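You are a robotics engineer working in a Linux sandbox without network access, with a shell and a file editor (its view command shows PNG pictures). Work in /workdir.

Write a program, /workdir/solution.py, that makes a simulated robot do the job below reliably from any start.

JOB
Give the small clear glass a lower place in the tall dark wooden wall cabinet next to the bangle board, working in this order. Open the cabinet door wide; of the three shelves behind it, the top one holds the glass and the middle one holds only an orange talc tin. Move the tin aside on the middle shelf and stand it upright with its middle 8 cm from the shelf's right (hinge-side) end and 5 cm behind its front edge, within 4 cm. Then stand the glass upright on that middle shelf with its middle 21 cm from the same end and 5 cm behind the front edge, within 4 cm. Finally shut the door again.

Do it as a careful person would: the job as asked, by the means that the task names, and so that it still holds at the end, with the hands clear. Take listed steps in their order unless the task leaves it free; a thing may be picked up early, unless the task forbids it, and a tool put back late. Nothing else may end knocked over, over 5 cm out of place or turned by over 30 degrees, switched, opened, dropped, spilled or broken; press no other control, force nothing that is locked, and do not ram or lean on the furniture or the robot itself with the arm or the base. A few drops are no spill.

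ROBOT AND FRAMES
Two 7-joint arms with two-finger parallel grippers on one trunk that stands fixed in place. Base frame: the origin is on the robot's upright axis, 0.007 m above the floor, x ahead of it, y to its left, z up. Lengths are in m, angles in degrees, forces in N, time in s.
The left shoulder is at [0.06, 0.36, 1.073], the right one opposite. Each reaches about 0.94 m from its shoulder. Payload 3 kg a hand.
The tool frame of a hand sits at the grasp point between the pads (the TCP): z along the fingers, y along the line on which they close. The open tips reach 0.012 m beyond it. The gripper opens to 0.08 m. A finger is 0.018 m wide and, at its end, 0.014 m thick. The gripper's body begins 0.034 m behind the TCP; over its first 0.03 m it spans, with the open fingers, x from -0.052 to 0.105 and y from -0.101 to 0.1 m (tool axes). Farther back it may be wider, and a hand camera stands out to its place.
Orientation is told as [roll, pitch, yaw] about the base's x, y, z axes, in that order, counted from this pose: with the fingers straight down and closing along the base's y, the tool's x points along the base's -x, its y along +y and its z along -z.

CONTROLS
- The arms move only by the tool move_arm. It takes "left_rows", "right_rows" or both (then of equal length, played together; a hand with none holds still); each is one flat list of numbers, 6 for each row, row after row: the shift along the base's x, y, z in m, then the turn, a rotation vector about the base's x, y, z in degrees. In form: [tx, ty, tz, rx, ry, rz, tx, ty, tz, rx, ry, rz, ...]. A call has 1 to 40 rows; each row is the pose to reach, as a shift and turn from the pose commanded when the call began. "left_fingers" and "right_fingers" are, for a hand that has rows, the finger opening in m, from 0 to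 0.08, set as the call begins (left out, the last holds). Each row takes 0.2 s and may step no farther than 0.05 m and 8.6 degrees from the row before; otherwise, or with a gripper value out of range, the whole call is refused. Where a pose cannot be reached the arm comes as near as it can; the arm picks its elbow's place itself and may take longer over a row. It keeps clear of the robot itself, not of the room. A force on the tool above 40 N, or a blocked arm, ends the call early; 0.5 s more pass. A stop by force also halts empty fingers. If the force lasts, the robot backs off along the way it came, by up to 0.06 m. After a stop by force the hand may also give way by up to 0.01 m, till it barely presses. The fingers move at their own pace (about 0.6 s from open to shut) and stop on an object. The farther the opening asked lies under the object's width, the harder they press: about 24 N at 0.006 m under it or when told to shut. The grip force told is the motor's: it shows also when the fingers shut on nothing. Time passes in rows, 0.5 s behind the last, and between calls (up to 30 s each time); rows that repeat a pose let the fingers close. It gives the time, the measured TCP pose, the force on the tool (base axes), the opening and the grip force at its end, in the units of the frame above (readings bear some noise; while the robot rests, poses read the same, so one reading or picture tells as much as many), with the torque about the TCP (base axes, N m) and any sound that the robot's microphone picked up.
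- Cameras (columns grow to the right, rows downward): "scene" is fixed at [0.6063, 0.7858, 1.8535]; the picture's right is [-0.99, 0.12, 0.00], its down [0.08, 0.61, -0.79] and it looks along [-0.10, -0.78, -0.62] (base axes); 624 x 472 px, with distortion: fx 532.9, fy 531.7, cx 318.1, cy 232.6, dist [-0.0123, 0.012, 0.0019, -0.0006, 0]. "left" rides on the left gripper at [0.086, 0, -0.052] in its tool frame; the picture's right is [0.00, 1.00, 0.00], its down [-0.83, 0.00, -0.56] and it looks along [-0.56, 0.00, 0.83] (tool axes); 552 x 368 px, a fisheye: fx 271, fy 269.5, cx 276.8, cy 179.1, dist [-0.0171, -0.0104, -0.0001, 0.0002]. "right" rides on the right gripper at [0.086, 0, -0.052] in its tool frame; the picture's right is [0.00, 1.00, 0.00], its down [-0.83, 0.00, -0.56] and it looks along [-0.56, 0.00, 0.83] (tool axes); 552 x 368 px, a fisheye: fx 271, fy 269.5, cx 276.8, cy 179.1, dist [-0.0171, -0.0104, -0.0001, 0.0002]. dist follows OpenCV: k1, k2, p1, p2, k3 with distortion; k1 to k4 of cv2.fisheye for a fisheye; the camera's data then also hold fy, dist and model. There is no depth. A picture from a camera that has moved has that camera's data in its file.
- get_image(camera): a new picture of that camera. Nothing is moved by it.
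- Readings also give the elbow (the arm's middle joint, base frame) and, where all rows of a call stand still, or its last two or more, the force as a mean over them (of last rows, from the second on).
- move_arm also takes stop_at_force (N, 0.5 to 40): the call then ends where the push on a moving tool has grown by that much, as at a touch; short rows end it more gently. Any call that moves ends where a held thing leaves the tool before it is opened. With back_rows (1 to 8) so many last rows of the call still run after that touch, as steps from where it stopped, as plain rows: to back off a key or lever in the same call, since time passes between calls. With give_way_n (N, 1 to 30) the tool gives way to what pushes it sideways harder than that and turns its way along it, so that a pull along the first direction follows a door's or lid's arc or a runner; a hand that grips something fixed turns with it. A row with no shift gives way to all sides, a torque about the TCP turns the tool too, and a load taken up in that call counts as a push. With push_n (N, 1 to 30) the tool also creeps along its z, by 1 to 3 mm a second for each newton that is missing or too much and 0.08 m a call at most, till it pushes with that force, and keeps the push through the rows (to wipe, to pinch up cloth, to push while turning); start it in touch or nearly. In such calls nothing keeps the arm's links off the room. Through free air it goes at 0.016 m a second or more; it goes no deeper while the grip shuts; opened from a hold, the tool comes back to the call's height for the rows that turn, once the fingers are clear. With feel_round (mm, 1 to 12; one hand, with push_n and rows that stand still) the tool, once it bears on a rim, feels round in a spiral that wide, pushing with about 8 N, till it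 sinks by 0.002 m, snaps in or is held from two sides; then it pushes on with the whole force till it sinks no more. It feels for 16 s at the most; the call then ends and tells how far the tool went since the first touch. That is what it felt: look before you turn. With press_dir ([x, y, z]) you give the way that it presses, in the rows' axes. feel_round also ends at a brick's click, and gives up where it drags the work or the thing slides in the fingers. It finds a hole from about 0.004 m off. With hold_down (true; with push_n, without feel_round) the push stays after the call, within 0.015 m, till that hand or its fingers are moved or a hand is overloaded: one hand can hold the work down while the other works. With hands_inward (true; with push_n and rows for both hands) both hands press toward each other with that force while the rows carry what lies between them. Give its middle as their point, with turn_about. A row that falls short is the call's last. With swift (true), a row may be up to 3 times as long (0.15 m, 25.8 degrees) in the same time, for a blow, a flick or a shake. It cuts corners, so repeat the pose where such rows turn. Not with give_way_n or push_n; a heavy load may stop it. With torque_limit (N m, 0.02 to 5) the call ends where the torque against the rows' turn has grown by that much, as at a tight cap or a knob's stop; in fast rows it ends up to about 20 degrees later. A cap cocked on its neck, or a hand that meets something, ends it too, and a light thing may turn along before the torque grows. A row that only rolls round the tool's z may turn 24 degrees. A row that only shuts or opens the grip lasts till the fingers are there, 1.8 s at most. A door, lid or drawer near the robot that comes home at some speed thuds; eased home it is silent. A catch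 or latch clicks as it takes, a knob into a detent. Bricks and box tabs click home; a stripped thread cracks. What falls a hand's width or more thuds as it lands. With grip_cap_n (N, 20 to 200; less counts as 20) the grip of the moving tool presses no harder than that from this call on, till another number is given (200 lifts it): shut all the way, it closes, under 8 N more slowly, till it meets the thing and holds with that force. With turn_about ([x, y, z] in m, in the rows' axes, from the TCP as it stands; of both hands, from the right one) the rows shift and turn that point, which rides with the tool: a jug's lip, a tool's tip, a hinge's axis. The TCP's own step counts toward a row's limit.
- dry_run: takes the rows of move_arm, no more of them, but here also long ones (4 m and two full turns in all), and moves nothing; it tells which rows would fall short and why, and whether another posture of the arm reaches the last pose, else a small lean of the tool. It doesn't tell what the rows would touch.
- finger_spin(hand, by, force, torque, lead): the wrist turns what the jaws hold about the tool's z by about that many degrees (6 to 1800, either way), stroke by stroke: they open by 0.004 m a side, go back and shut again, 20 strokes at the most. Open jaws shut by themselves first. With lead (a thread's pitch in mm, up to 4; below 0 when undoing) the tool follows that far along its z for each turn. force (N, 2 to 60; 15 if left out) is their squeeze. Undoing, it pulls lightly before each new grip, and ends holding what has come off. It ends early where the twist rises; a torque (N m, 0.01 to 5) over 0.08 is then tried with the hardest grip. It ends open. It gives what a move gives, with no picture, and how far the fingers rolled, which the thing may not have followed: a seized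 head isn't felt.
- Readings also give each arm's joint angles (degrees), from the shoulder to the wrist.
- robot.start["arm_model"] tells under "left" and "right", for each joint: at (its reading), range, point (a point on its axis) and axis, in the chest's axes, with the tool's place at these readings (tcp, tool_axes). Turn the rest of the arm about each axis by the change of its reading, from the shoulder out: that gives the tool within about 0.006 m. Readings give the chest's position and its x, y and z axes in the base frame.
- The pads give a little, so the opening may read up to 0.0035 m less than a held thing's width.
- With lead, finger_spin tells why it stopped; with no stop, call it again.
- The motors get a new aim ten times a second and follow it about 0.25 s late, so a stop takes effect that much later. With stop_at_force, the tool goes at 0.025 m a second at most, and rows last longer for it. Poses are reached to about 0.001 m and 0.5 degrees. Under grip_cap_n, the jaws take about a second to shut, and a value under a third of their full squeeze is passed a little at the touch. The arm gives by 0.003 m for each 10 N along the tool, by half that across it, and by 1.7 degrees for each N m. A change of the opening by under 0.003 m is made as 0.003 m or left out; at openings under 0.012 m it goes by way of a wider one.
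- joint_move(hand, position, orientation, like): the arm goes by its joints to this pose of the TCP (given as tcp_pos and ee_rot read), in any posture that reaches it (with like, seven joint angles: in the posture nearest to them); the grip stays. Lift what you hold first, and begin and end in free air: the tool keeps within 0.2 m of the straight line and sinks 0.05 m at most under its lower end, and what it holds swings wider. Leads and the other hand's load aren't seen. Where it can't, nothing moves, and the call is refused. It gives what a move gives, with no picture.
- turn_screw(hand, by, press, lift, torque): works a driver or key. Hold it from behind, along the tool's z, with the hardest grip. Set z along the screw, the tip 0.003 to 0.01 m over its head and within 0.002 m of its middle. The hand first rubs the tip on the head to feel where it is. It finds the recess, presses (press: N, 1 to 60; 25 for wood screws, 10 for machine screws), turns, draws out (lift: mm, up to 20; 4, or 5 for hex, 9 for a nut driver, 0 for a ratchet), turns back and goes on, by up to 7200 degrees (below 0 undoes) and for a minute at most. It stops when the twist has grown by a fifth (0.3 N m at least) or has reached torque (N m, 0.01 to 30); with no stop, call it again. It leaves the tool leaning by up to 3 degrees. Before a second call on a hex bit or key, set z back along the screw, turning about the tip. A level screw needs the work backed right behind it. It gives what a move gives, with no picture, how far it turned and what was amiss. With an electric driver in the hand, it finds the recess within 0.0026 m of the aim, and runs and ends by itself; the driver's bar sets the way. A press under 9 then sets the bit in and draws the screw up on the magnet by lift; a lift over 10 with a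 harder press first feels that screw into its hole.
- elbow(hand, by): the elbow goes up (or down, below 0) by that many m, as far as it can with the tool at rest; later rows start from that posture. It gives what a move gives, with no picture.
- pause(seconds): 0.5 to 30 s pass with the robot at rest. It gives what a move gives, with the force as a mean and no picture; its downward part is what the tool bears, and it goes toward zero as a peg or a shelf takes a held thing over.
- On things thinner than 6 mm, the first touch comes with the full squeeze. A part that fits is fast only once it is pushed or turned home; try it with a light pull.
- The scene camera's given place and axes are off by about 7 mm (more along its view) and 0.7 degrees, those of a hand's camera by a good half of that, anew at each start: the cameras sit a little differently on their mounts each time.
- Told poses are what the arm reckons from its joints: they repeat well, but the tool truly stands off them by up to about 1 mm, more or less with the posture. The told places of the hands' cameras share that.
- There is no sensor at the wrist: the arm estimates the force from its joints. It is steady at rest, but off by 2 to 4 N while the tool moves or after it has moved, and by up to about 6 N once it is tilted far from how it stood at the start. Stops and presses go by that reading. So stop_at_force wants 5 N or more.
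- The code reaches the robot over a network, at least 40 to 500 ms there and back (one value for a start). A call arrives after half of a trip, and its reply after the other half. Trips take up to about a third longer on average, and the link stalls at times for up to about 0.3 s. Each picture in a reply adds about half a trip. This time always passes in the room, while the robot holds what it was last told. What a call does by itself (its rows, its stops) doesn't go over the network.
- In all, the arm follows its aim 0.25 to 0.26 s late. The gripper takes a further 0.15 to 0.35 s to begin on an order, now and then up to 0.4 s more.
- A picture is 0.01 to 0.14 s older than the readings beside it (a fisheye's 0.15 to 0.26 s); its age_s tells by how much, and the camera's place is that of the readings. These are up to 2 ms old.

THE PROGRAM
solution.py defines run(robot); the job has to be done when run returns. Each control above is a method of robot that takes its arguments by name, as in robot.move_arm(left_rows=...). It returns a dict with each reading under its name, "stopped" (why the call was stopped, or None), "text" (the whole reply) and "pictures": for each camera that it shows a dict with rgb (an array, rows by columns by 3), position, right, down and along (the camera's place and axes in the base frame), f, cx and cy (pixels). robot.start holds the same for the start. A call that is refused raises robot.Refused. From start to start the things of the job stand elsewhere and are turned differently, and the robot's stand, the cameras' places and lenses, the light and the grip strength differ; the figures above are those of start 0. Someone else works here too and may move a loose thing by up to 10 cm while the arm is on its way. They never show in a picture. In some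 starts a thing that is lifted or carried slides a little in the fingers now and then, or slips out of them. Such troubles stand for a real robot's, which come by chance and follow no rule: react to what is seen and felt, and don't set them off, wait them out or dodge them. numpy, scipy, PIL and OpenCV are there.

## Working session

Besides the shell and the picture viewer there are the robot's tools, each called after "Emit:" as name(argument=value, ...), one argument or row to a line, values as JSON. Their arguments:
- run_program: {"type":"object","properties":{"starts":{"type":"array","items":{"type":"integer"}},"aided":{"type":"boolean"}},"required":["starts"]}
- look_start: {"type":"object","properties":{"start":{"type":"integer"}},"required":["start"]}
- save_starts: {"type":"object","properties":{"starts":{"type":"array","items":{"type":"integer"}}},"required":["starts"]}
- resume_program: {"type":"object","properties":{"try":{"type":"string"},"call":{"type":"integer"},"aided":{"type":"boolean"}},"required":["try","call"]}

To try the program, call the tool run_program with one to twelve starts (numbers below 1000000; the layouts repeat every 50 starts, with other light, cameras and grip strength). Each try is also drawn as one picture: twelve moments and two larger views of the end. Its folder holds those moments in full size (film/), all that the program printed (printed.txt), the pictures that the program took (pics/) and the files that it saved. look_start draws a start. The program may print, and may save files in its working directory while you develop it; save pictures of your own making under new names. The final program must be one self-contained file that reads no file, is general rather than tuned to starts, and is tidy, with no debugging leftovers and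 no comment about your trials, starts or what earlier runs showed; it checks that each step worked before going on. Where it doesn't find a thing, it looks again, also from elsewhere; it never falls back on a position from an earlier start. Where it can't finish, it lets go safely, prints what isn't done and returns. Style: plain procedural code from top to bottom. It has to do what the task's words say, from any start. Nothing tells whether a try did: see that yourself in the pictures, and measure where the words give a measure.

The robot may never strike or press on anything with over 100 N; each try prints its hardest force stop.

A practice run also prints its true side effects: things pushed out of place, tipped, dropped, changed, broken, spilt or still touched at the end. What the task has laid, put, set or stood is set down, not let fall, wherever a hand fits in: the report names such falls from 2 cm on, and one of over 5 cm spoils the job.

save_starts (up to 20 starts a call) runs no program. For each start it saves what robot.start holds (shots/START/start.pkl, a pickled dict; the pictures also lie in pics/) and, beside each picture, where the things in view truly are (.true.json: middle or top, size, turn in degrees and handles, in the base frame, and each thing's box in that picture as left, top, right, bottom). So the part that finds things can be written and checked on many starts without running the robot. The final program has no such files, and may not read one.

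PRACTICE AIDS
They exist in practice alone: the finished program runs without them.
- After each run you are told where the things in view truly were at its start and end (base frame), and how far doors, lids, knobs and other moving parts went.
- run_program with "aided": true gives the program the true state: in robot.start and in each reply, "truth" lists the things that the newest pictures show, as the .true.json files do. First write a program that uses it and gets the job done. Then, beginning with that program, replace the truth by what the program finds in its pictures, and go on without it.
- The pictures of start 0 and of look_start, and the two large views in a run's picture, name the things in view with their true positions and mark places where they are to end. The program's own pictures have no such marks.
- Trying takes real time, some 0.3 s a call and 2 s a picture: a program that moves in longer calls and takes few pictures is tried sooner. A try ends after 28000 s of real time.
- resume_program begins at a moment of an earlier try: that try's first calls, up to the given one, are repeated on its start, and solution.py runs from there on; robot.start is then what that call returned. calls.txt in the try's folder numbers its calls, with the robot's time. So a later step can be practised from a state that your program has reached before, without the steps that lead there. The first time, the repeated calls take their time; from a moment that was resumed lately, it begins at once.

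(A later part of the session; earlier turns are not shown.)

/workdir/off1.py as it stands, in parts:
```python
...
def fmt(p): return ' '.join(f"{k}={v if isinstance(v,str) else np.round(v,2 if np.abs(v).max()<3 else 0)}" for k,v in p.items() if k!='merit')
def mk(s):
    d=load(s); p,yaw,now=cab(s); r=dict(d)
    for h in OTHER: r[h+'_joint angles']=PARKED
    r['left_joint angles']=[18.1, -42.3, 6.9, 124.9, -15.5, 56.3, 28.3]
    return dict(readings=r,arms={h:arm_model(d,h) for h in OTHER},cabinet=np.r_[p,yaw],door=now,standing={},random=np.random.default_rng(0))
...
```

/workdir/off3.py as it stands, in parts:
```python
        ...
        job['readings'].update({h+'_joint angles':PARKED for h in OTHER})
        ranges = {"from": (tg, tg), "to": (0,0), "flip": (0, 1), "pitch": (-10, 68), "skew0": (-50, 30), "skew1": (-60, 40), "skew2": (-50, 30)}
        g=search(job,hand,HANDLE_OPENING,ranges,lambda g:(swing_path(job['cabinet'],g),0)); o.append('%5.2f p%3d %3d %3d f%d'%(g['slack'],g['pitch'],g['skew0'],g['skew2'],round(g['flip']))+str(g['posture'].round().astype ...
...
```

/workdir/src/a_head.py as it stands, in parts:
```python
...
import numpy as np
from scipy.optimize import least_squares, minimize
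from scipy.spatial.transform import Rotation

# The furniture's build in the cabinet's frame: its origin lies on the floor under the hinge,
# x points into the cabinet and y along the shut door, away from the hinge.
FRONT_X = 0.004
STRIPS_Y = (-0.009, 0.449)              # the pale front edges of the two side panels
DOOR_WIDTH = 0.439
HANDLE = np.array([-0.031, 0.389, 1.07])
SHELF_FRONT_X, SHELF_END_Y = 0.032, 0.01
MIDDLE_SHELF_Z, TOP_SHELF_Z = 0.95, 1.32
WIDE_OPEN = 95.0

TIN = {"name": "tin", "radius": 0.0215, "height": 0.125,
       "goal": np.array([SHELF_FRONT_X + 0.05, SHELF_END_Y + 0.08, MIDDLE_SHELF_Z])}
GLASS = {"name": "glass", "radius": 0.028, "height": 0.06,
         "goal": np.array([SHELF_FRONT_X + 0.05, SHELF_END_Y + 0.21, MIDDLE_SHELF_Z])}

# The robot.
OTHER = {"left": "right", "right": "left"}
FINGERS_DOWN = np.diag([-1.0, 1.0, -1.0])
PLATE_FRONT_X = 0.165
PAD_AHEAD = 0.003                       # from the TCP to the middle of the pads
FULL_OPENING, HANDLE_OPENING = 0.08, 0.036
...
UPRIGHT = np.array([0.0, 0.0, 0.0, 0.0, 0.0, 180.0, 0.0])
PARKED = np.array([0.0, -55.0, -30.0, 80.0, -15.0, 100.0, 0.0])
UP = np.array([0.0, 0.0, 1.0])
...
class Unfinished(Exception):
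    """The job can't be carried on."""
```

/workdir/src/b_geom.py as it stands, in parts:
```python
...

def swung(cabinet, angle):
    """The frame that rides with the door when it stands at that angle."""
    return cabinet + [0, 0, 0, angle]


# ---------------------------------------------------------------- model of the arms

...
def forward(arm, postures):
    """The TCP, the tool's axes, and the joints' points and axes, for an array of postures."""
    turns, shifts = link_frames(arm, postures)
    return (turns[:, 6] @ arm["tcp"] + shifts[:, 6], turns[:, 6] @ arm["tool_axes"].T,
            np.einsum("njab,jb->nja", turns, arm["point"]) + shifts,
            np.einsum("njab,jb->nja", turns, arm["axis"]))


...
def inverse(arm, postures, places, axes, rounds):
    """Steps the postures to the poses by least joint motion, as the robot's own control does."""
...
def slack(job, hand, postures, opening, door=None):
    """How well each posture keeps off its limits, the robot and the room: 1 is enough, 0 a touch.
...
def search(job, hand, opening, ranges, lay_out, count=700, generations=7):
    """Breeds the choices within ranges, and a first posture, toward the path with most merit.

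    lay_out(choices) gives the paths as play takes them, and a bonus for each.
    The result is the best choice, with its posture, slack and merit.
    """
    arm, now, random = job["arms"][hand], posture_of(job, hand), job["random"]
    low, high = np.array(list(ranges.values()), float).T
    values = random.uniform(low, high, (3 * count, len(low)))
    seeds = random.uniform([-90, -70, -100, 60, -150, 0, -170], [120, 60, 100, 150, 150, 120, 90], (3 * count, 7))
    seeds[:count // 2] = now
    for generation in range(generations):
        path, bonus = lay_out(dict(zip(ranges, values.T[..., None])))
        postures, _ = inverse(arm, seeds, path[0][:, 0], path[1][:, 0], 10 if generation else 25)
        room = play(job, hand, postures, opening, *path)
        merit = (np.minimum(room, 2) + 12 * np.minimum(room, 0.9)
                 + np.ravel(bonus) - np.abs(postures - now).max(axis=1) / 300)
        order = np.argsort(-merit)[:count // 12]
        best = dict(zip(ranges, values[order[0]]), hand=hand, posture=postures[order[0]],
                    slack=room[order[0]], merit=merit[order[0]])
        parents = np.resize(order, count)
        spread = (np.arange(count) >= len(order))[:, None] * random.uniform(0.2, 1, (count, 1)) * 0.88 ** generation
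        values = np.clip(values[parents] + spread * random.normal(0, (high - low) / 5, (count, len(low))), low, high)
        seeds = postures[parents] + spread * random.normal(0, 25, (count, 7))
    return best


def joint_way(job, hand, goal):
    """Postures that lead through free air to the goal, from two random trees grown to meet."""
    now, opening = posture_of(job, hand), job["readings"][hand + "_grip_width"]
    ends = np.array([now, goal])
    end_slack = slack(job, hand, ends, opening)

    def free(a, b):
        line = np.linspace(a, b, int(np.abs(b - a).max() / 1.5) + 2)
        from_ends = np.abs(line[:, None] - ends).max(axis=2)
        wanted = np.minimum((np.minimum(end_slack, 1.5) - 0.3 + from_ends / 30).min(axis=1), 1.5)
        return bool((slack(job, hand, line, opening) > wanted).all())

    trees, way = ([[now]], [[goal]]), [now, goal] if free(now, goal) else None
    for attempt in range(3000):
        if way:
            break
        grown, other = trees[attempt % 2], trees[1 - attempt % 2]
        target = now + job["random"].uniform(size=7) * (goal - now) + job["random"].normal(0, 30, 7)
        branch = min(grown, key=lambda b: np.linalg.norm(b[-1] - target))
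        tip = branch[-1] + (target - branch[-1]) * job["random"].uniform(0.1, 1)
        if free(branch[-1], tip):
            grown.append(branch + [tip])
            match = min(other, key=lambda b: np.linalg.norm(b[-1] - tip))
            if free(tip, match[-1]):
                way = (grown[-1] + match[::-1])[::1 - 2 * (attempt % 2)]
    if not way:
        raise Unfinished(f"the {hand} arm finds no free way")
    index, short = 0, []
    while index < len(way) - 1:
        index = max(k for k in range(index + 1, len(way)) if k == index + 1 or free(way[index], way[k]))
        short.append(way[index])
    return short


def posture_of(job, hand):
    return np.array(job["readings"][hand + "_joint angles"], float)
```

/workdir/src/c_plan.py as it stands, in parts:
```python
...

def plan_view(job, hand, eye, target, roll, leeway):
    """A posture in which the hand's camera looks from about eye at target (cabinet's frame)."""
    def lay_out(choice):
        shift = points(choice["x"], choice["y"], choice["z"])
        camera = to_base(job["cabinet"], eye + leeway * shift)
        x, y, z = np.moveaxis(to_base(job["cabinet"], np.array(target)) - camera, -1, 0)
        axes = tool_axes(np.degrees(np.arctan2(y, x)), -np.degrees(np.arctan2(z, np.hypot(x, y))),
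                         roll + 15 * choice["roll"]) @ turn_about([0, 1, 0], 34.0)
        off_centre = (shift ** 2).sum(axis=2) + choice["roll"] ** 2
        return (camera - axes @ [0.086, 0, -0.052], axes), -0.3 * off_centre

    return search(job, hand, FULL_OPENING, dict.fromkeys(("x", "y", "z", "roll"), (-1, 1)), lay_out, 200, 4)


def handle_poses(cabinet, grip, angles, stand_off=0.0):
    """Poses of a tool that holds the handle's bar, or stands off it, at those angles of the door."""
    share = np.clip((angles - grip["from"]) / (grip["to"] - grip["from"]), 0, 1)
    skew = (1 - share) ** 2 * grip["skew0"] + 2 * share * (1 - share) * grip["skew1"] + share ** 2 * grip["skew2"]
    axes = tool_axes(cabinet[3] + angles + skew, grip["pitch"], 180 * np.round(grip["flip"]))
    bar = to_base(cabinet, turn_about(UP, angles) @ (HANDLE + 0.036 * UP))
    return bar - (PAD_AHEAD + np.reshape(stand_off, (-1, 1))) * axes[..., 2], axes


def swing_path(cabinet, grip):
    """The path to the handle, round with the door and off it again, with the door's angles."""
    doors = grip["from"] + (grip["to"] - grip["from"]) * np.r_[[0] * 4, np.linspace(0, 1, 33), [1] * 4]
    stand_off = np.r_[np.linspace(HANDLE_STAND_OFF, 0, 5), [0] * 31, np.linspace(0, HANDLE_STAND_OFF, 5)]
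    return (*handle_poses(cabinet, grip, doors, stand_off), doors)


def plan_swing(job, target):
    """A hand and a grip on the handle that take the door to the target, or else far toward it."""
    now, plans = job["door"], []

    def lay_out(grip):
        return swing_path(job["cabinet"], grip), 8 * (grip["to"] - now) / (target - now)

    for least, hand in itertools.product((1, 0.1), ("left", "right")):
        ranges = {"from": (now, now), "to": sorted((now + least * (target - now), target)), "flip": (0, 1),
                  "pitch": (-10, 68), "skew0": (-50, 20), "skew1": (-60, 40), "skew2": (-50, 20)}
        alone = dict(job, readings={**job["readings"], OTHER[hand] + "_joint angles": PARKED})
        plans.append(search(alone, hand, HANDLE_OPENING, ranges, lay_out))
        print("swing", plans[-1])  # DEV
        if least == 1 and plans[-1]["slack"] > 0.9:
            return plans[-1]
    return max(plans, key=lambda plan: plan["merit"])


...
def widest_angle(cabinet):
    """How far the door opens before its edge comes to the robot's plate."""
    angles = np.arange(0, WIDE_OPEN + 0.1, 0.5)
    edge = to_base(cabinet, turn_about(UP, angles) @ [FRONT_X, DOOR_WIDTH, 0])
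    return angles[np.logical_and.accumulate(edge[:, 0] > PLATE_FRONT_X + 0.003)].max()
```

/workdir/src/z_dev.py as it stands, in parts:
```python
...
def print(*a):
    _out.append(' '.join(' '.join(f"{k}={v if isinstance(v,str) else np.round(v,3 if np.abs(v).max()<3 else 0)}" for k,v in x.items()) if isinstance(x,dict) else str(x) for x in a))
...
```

```bash
cd /workdir && cp -r src src_v1 && python - <<'E'
import re
h=open('src/a_head.py').read()
a=h.index("# The furniture's build"); b=h.index("# The robot.")
h=h[:a]+'''# The furniture's build in the cabinet's frame: its origin lies on the floor under the hinge,
# x points into the cabinet and y along the shut door, away from the hinge.
FRONT_X, DOOR_WIDTH, WIDE_OPEN = 0.004, 0.439, 95.0
HANDLE, HANDLE_WIDTH = np.array([-0.031, 0.389, 1.1]), 0.012
SHELF_FRONT_X, SHELF_END_Y = 0.032, 0.01
MIDDLE_SHELF_Z, TOP_SHELF_Z = 0.95, 1.32

# The things on the shelves. "outline" gives height and radius at the lower and the upper end of
# the part that stands out from the dark wood, "tone" the mix of red, green and blue in which it does.
TIN = {"name": "tin", "radius": 0.0215, "height": 0.125,
       "outline": ((0, 0.0215), (0.125, 0.0205)), "tone": (1, 0, 0),
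       "goal": np.array([SHELF_FRONT_X + 0.05, SHELF_END_Y + 0.08, MIDDLE_SHELF_Z])}
GLASS = {"name": "glass", "radius": 0.028, "height": 0.06,
         "outline": ((0, 0.023), (0.06, 0.028)), "tone": (0, 0, 1),
         "goal": np.array([SHELF_FRONT_X + 0.05, SHELF_END_Y + 0.21, MIDDLE_SHELF_Z])}
CAN = {"name": "can", "radius": 0.024, "height": 0.17,
       "outline": ((0.125, 0.023), (0.17, 0.023)), "tone": (1, -1, 0)}

'''+h[b:]
h=h.replace("from scipy.optimize import least_squares, minimize","from scipy.optimize import least_squares")
h=h.replace("PARKED = np.array([0.0, -55.0, -30.0, 80.0, -15.0, 100.0, 0.0])","""PARKED = np.array([-10.0, -42.0, -25.0, 75.0, 0.0, 100.0, 0.0])
LEAN_BACK = -45.0                       # of the second joint; beyond it joint_move keeps no posture
HOP = np.array([25, 12, 25, 25, 35, 35, 60])    # the most that each joint turns in one joint_move""")
open('src/a_head.py','w').write(h)
g=open('src/b_geom.py').read()
a=g.index("def swung("); b=g.index("# ---------------------------------------------------------------- model of the arms")
g=g[:a]+g[b:]
g=g.replace('''        merit = (np.minimum(room, 2) + 12 * np.minimum(room, 0.9)
                 + np.ravel(bonus) - np.abs(postures - now).max(axis=1) / 300)''','''        merit = (np.minimum(room, 2) + 12 * np.minimum(room, 0.9) + np.ravel(bonus)
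                 - np.abs(postures - now).max(axis=1) / 300 + np.minimum(postures[:, 1] - LEAN_BACK, 0) / 20)''')
a=g.index("def joint_way("); b=g.index("def posture_of(")
g=g[:a]+'''def joint_way(job, hand, goal):
    """Postures that lead through free air to the goal, from two random trees grown to meet."""
    now, opening, random = posture_of(job, hand), job["readings"][hand + "_grip_width"], job["random"]
    ends = np.array([now, goal])
    end_slack = np.minimum(slack(job, hand, ends, opening), 1.5)

    def farthest(a, b):
        line = np.linspace(a, b, int(np.abs(b - a).max() / 1.5) + 2)
        from_ends = np.abs(line[:, None] - ends).max(axis=2)
        wanted = np.minimum((end_slack - 0.3 + from_ends / 40).min(axis=1), 1.3)
        blocked = np.flatnonzero(slack(job, hand, line, opening) < wanted)
        return line[max(blocked[0] - 3, 0)] if len(blocked) else b

    trees, target = [[[now]], [[goal]]], goal
    for _ in range(6000):
        for tree in trees:
            branch = tree[np.linalg.norm([b[-1] for b in tree] - target, axis=1).argmin()]
            tip = farthest(branch[-1], target)
            tree.append(branch + [tip])
            met, target = tip is target, tip
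        if met:
            break
        trees.reverse()
        target = now + random.uniform(size=7) * (goal - now) + random.normal(0, random.uniform(10, 50), 7)
        target[1] = max(target[1], min(LEAN_BACK, *ends[:, 1]))
    else:
        raise Unfinished(f"the {hand} arm finds no free way")
    there, back = (tree[-1] for tree in (trees if trees[0][0][0] is now else trees[::-1]))
    way, index, short = there + back[-2::-1], 0, []
    while index < len(way) - 1:
        index = max(k for k in range(index + 1, len(way)) if k == index + 1 or farthest(way[index], way[k]) is way[k])
        short.append(way[index])
    return short


'''+g[b:]
open('src/b_geom.py','w').write(g)
p=open('src/c_plan.py').read()
p=p.replace("(HANDLE + 0.036 * UP)","HANDLE")
p=p.replace('''itertools.product((1, 0.1), ("left", "right"))''','''itertools.product((1, 0.1), ("right", "left"))''')
p=p.replace('''"skew0": (-50, 20), "skew1": (-60, 40), "skew2": (-50, 20)}''','''"skew0": (-50, 30), "skew1": (-60, 40), "skew2": (-50, 30)}''')
p=p.replace('''OTHER[hand] + "_joint angles": PARKED})''','''OTHER[hand] + "_joint angles": plan_rest(job, OTHER[hand])})''')
p=p.replace('''def plan_view(''','''def plan_rest(job, hand):
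    """The parked posture, turned about the shoulder as far as the furniture asks."""
    turns = np.arange(-60, 61, 10)
    postures = PARKED + turns[:, None] * np.eye(7)[0]
    return postures[np.argmax(np.minimum(slack(job, hand, postures, FULL_OPENING), 2) - np.abs(turns) / 100)]


def plan_view(''')
p=p.replace('''roll + 15 * choice["roll"]''','''roll + 300 * leeway * choice["roll"]''')
open('src/c_plan.py','w').write(p)
E
cat > off6.py <<'E'
from off1 import *
SURVEY=[((-.42,.05,1.45),180),((-.42,.47,1.45),180),((-.35,.7,1.45),180),((-.3,.7,1.58),0),((-.35,.47,1.58),0),((-.35,.05,1.55),0)]
def go(job,hand,q):
    t=time.time(); last=posture_of(job,hand); n=0
    try: W=joint_way(job,hand,q)
    except Unfinished: W=[]; n=-1
    for c in W: n+=int(np.abs((c-last)/HOP).max())+1; last=c
    job['readings'][hand+'_joint angles']=q
    return f'[{len(W)}c {n}h {time.time()-t:.0f}s]'
def view(job,e,t,r,l=.08):
    for k in (1,2,3):
        p=plan_view(job,'left',e,t,r,k*l)
        if p['slack']>.9: return f"v{k} j2={p['posture'][1]:.0f}"+go(job,'left',p['posture'])
    return 'NOVIEW'
if __name__=='__main__':
 for s in map(int,sys.argv[1:]):
    job=mk(s); tg=widest_angle(job['cabinet']); now=job['door']; job['door']=30.; t=time.time()
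    print('START',s,job['cabinet'],tg,forward(job['arms']['left'],PARKED[None])[0],plan_rest(job,'left')[0],plan_rest(job,'right')[0])
    print(' ',*[view(job,e,(0,.25,1.3),r) for e,r in SURVEY],round(time.time()-t)); job['door']=now
    for k in range(4):
        g=plan_swing(job,tg); h=g['hand']; print('  ',go(job,OTHER[h],plan_rest(job,OTHER[h])),end='')
        job['readings'][h+'_grip_width']=.036; print(go(job,h,g['posture'])); q=g['posture'][None]
        for p,a,_ in zip(*swing_path(job['cabinet'],g)): q,_=inverse(job['arms'][h],q,p[None],a[None],3)
        job['readings'][h+'_joint angles']=q[0]; job['door']=g['to']
        if abs(job['door']-tg)<.1: break
    print(' ',q[0].round(),go(job,'right',plan_rest(job,'right')),view(job,(-.3,.25,1.5),(.08,.25,1.2),0),view(job,(-.16,.2,1.54),(.08,.2,1.36),0,.04),view(job,(-.16,.2,1.2),(.08,.2,.99),0,.04),round(time.time()-t))
E
export OMP_NUM_THREADS=1 OPENBLAS_NUM_THREADS=1; (python off6.py 0 16 35 > /tmp/a.txt 2>&1 & python off6.py 8 3 34 > /tmp/b.txt 2>&1; wait); cat /tmp/a.txt /tmp/b.txt
```

```text
START 0 [ 0.739 -0.123 -0.007 -3.065] 95.0 [[0.182 0.612 1.619]] -10.0 -10.0
  v1 j2=-11[1c 3h 0s] v1 j2=-45[1c 3h 0s] v1 j2=-44[1c 2h 0s] v1 j2=-15[1c 3h 0s] v1 j2=-45[1c 3h 0s] v1 j2=-9[2c 6h 0s] 1
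  swing from=9.0 to=95.0 flip=0.69 pitch=36.0 skew0=18.0 skew1=26.0 skew2=9.0 hand=right posture=[ 91.  49. -58.  84.  34.  17.  10.] slack=2.0
   [1c 3h 0s][2c 9h 0s]
  [   2.  -38.   -3.  154.   51.   82. -117.] [1c 4h 0s] v1 j2=-40[1c 3h 0s] v1 j2=-12[1c 3h 0s] v1 j2=4[1c 2h 0s] 9
START 16 [ 0.602 -0.145  0.002  3.8  ] 78.0 [[0.182 0.612 1.619]] -10.0 -10.0
  v1 j2=4[1c 4h 0s] v1 j2=-45[3c 6h 0s] v1 j2=-44[1c 4h 0s] v1 j2=83[2c 11h 0s] v1 j2=89[1c 1h 0s] v1 j2=8[5c 22h 4s] 5
  swing from=0.0 to=78.0 flip=0.13 pitch=27.0 skew0=11.0 skew1=33.0 skew2=-29.0 hand=right posture=[ 55.  17.   3. 102. -82.  38. -77.] slack=0.62
  swing from=0.0 to=78.0 flip=0.41 pitch=35.0 skew0=28.0 skew1=-30.0 skew2=4.0 hand=left posture=[ 94. -45. -50. 145. -89.  86. -70.] slack=0.98
   [1c 1h 0s][1c 5h 0s]
  [ 98.  41. -30.  57.  -6. 136. -31.] [1c 2h 0s] v1 j2=-45[4c 11h 10s] v1 j2=-32[1c 2h 0s] v1 j2=-23[1c 2h 0s] 30
START 35 [ 0.769  0.14  -0.008 -0.471] 95.0 [[0.182 0.612 1.619]] -10.0 -10.0
  v1 j2=-37[1c 1h 0s] v1 j2=-44[1c 3h 0s] v1 j2=-41[1c 2h 0s] v1 j2=-6[1c 5h 0s] v1 j2=-23[1c 2h 0s] v1 j2=-39[2c 8h 0s] 1
  swing from=20.0 to=95.0 flip=0.81 pitch=68.0 skew0=24.0 skew1=29.0 skew2=4.0 hand=right posture=[63. 45. -7. 55.  1. 53. 14.] slack=-1.0
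  swing from=20.0 to=95.0 flip=0.0 pitch=25.0 skew0=27.0 skew1=33.0 skew2=-28.0 hand=left posture=[  3. -18.  -8. 144. -97.  40. -62.] slack=2.0
   [1c 1h 0s][1c 2h 0s]
  [ 32.   7.  37. 114. -46. 112. -40.] [1c 1h 0s] v1 j2=-44[3c 9h 1s] v1 j2=-21[1c 2h 0s] v1 j2=-31[1c 2h 0s] 12
START 8 [ 0.612  0.331  0.008 38.947] 95.0 [[0.182 0.612 1.62 ]] -10.0 -10.0
  v1 j2=-38[1c 2h 0s] v1 j2=-44[3c 8h 0s] v1 j2=-20[1c 3h 0s] v1 j2=-19[1c 4h 0s] v1 j2=-45[1c 3h 0s] v1 j2=-25[3c 13h 3s] 5
  swing from=0.0 to=95.0 flip=0.92 pitch=68.0 skew0=24.0 skew1=-60.0 skew2=-1.66 hand=right posture=[76. 44. -1. 55. -3. 54. 13.] slack=-1.0
  swing from=0.0 to=95.0 flip=0.72 pitch=57.0 skew0=19.0 skew1=37.0 skew2=-28.0 hand=left posture=[-27. -58.  -9. 163. -29.  47.  39.] slack=0.09
  swing from=0.0 to=95.0 flip=0.76 pitch=68.0 skew0=30.0 skew1=-20.0 skew2=-37.0 hand=right posture=[75. 44. -1. 55. -1. 53.  5.] slack=-1.0
  swing from=0.0 to=10.0 flip=0.24 pitch=28.0 skew0=5.0 skew1=5.0 skew2=-24.0 hand=left posture=[ -53.  -53.   -6.  162. -139.  -14.  -50.] slack=0.92
   [1c 1h 0s][2c 6h 0s]
  swing from=10.0 to=95.0 flip=0.75 pitch=17.0 skew0=10.0 skew1=35.0 skew2=-38.0 hand=right posture=[ 75.  52.  -1.  54. -82.  15.  87.] slack=-0.9
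  swing from=10.0 to=95.0 flip=0.65 pitch=58.0 skew0=22.0 skew1=25.0 skew2=-30.0 hand=left posture=[-26. -69.  -0. 166. -25.  61.  52.] slack=0.12
  swing from=10.0 to=95.0 flip=0.41 pitch=16.0 skew0=11.0 skew1=12.0 skew2=-25.0 hand=right posture=[ 77.  52.  -6.  53. -82.  12. -90.] slack=-0.9
  swing from=10.0 to=59.0 flip=1.0 pitch=62.0 skew0=1.87 skew1=17.0 skew2=-1.84 hand=left posture=[ -4. -77. -22. 164. -41.  71.  44.] slack=0.06
   [1c 1h 0s][2c 6h 1s]
  [-52. -56.  76. 101.  25. 112. 117.] [1c 1h 0s] v1 j2=-47[4c 8h 0s] v1 j2=77[5c 18h 1s] v1 j2=-46[3c 13h 0s] 25
START 3 [ 0.743 -0.224  0.01   5.985] 95.0 [[0.182 0.612 1.619]] -10.0 -10.0
  v1 j2=18[2c 7h 0s] v1 j2=-42[1c 5h 0s] v1 j2=-45[1c 1h 0s] v1 j2=-44[1c 3h 0s] v1 j2=-43[1c 3h 0s] v1 j2=66[4c 13h 0s] 1
  swing from=17.0 to=95.0 flip=0.7 pitch=36.0 skew0=23.0 skew1=26.0 skew2=14.0 hand=right posture=[ 56.   3.  -7. 127.  40.  -5. -37.] slack=2.0
   [2c 10h 0s][1c 4h 0s]
  [  11.  -23.  -31.  134.   29.  103. -132.] [1c 3h 0s] v1 j2=-25[1c 3h 0s] v1 j2=0[1c 3h 0s] v1 j2=17[1c 2h 0s] 10
START 34 [ 0.6   -0.104 -0.004 -1.471] 81.5 [[0.182 0.612 1.62 ]] -10.0 -10.0
  v1 j2=-13[1c 3h 0s] v1 j2=-45[2c 7h 0s] v1 j2=-43[1c 2h 0s] v1 j2=-23[1c 3h 0s] v1 j2=-45[1c 2h 0s] v1 j2=-15[3c 10h 1s] 2
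  swing from=11.0 to=82.0 flip=0.39 pitch=29.0 skew0=-31.0 skew1=-8.0 skew2=-4.0 hand=right posture=[ 73.  43.  -3.  61. -59.  85. -77.] slack=1.44
   [1c 3h 0s][2c 11h 0s]
  [  64.  -60.  -27.  164. -154.  -23.  -58.] [1c 5h 0s] v1 j2=-46[1c 3h 0s] v1 j2=-35[1c 1h 0s] v1 j2=-30[1c 2h 0s] 10
```

```bash
cd /workdir && cat > off7.py <<'E'
from off1 import *
job=mk(8); print(job['arms']['left']['range'].T, job['arms']['right']['range'].T)
for now,to in [(0,10),(0,25),(0,40),(10,30),(20,40),(20,95),(30,95),(40,95),(55,95),(0,95)]:
    job['door']=now
    ranges = {"from": (now, now), "to": (to,to), "flip": (0, 1), "pitch": (-10, 75), "skew0": (-60, 50), "skew1": (-60, 60), "skew2": (-60, 50)}
    g=search(job,'left',HANDLE_OPENING,ranges,lambda g:(swing_path(job['cabinet'],g),0),1200,10); print(fmt(g))
    q=g['posture'][None]; S=[]
    for p,a,d in zip(*swing_path(job['cabinet'],g)): q,_=inverse(job['arms']['left'],q,p[None],a[None],3); S.append((slack(job,'left',q,.036,np.array([d]))[0],q[0,3]))
    print('   ',np.array(S)[::3].T.round(1))
E
export OMP_NUM_THREADS=1 OPENBLAS_NUM_THREADS=1; python off7.py
```

```text
[[-164.  -99. -164.    6. -164.  -33. -209.]
 [ 164.   99.  164.  174.  164.  179.  119.]] [[-164.  -99. -164.    6. -164.  -33. -209.]
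 [ 164.   99.  164.  174.  164.  179.  119.]]
from=0.0 to=10.0 flip=0.79 pitch=28.0 skew0=6.0 skew1=6.0 skew2=1.11 hand=left posture=[ -40.  -52.   14.  161.  148.  -13. -132.] slack=1.12
    [[  1.9   2.1   2.    2.    1.9   1.8   1.7   1.6   1.6   1.5   1.4   1.4   1.3   1.2]
 [160.6 159.  158.6 159.3 159.9 160.5 161.2 161.8 162.4 163.  163.6 164.2 164.8 165.3]]
from=0.0 to=25.0 flip=0.59 pitch=52.0 skew0=17.0 skew1=24.0 skew2=23.0 hand=left posture=[ 30. -89. -40. 161. -77.  91.  69.] slack=0.6
    [[  1.4   1.5   0.7   0.7   0.7   0.7   0.7   0.7   0.6   0.6   0.6   0.6   0.7   1.4]
 [161.2 162.  163.3 164.8 166.2 167.3 168.3 169.  169.5 169.7 169.8 169.7 169.4 164.5]]
from=0.0 to=40.0 flip=0.96 pitch=53.0 skew0=14.0 skew1=34.0 skew2=11.0 hand=left posture=[ 19. -82. -38. 161. -70.  78.  61.] slack=0.48
    [[  1.8   1.6   0.6   0.6   0.6   0.6   0.5   0.5   0.5   0.5   0.6   0.6   0.7   0.7]
 [161.3 162.  163.9 166.3 168.1 169.4 170.3 170.6 170.6 170.2 169.4 168.3 166.9 160.8]]
from=10.0 to=30.0 flip=0.82 pitch=53.0 skew0=23.0 skew1=21.0 skew2=21.0 hand=left posture=[ 29. -84. -26. 163. -64.  99.  87.] slack=0.54
    [[  1.5   1.1   0.6   0.6   0.6   0.6   0.6   0.6   0.6   0.6   0.6   0.6   0.6   0.6]
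 [163.3 166.1 167.5 168.3 168.9 169.4 169.7 169.9 169.9 169.7 169.4 169.  168.4 162.9]]
from=20.0 to=40.0 flip=0.97 pitch=53.0 skew0=23.0 skew1=24.0 skew2=1.89 hand=left posture=[ 24. -78. -11. 164. -47. 101.  98.] slack=0.53
    [[  1.4   0.8   0.5   0.5   0.5   0.6   0.6   0.6   0.6   0.6   0.7   0.7   0.7   0.9]
 [164.1 168.5 169.9 170.  169.9 169.9 169.8 169.7 169.6 169.4 169.2 169.  168.7 162.7]]
from=20.0 to=95.0 flip=0.22 pitch=38.0 skew0=31.0 skew1=20.0 skew2=-47.0 hand=left posture=[ 29. -69.  -6. 166. -52. 107. -66.] slack=0.3
    [[  1.1   0.5   0.4   0.5   0.5   0.5   0.5   0.5   0.5   0.5   0.5   0.6   0.6   0.6]
 [166.3 170.6 170.9 168.1 164.1 159.1 153.2 146.6 139.4 131.7 123.7 115.5 107.5  98.9]]
from=30.0 to=95.0 flip=0.39 pitch=4.0 skew0=38.0 skew1=-25.0 skew2=-35.0 hand=left posture=[ -3. -38.  43. 161. -37. 110. -48.] slack=0.71
    [[  1.8   1.    0.8   1.1   1.2   2.1   2.3   2.4   2.1   3.    2.9   2.8   2.6   3. ]
 [161.4 167.1 168.7 166.1 161.6 155.8 149.1 141.5 132.8 124.8 116.  105.8  93.8  82.8]]
from=40.0 to=95.0 flip=0.04 pitch=9.0 skew0=32.0 skew1=-32.0 skew2=-37.0 hand=left posture=[ -5. -35.  49. 152. -26. 117. -45.] slack=1.84
    [[  2.5   2.2   2.    1.9   2.1   2.3   2.5   2.9   2.1   2.9   2.7   2.5   2.4   3.1]
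 [152.  158.5 159.5 156.6 152.6 147.8 142.3 135.9 128.6 122.1 114.6 105.9  95.6  84.9]]
from=55.0 to=95.0 flip=0.3 pitch=-6.0 skew0=-11.0 skew1=-60.0 skew2=-22.0 hand=left posture=[  3. -22.  71. 147. -31. 123. -38.] slack=2.08
    [[  2.2   2.2   2.6   2.7   2.9   2.6   2.1   2.3   2.3   2.4   2.7   2.9   2.9   3.4]
 [147.5 154.2 154.7 151.7 147.8 142.9 137.  132.  125.7 118.1 109.   98.4  85.8  73. ]]
from=0.0 to=95.0 flip=0.72 pitch=57.0 skew0=19.0 skew1=33.0 skew2=-40.0 hand=left posture=[-17. -59. -17. 162. -39.  52.  46.] slack=0.14
    [[  1.8   1.6   0.3   0.3   0.1   0.3   0.3   0.4   0.4   0.4   0.3   0.2   0.2   0.3]
 [161.5 163.  167.5 171.9 173.  170.9 166.3 159.9 152.3 143.9 134.7 125.1 115.1 107.7]]
```

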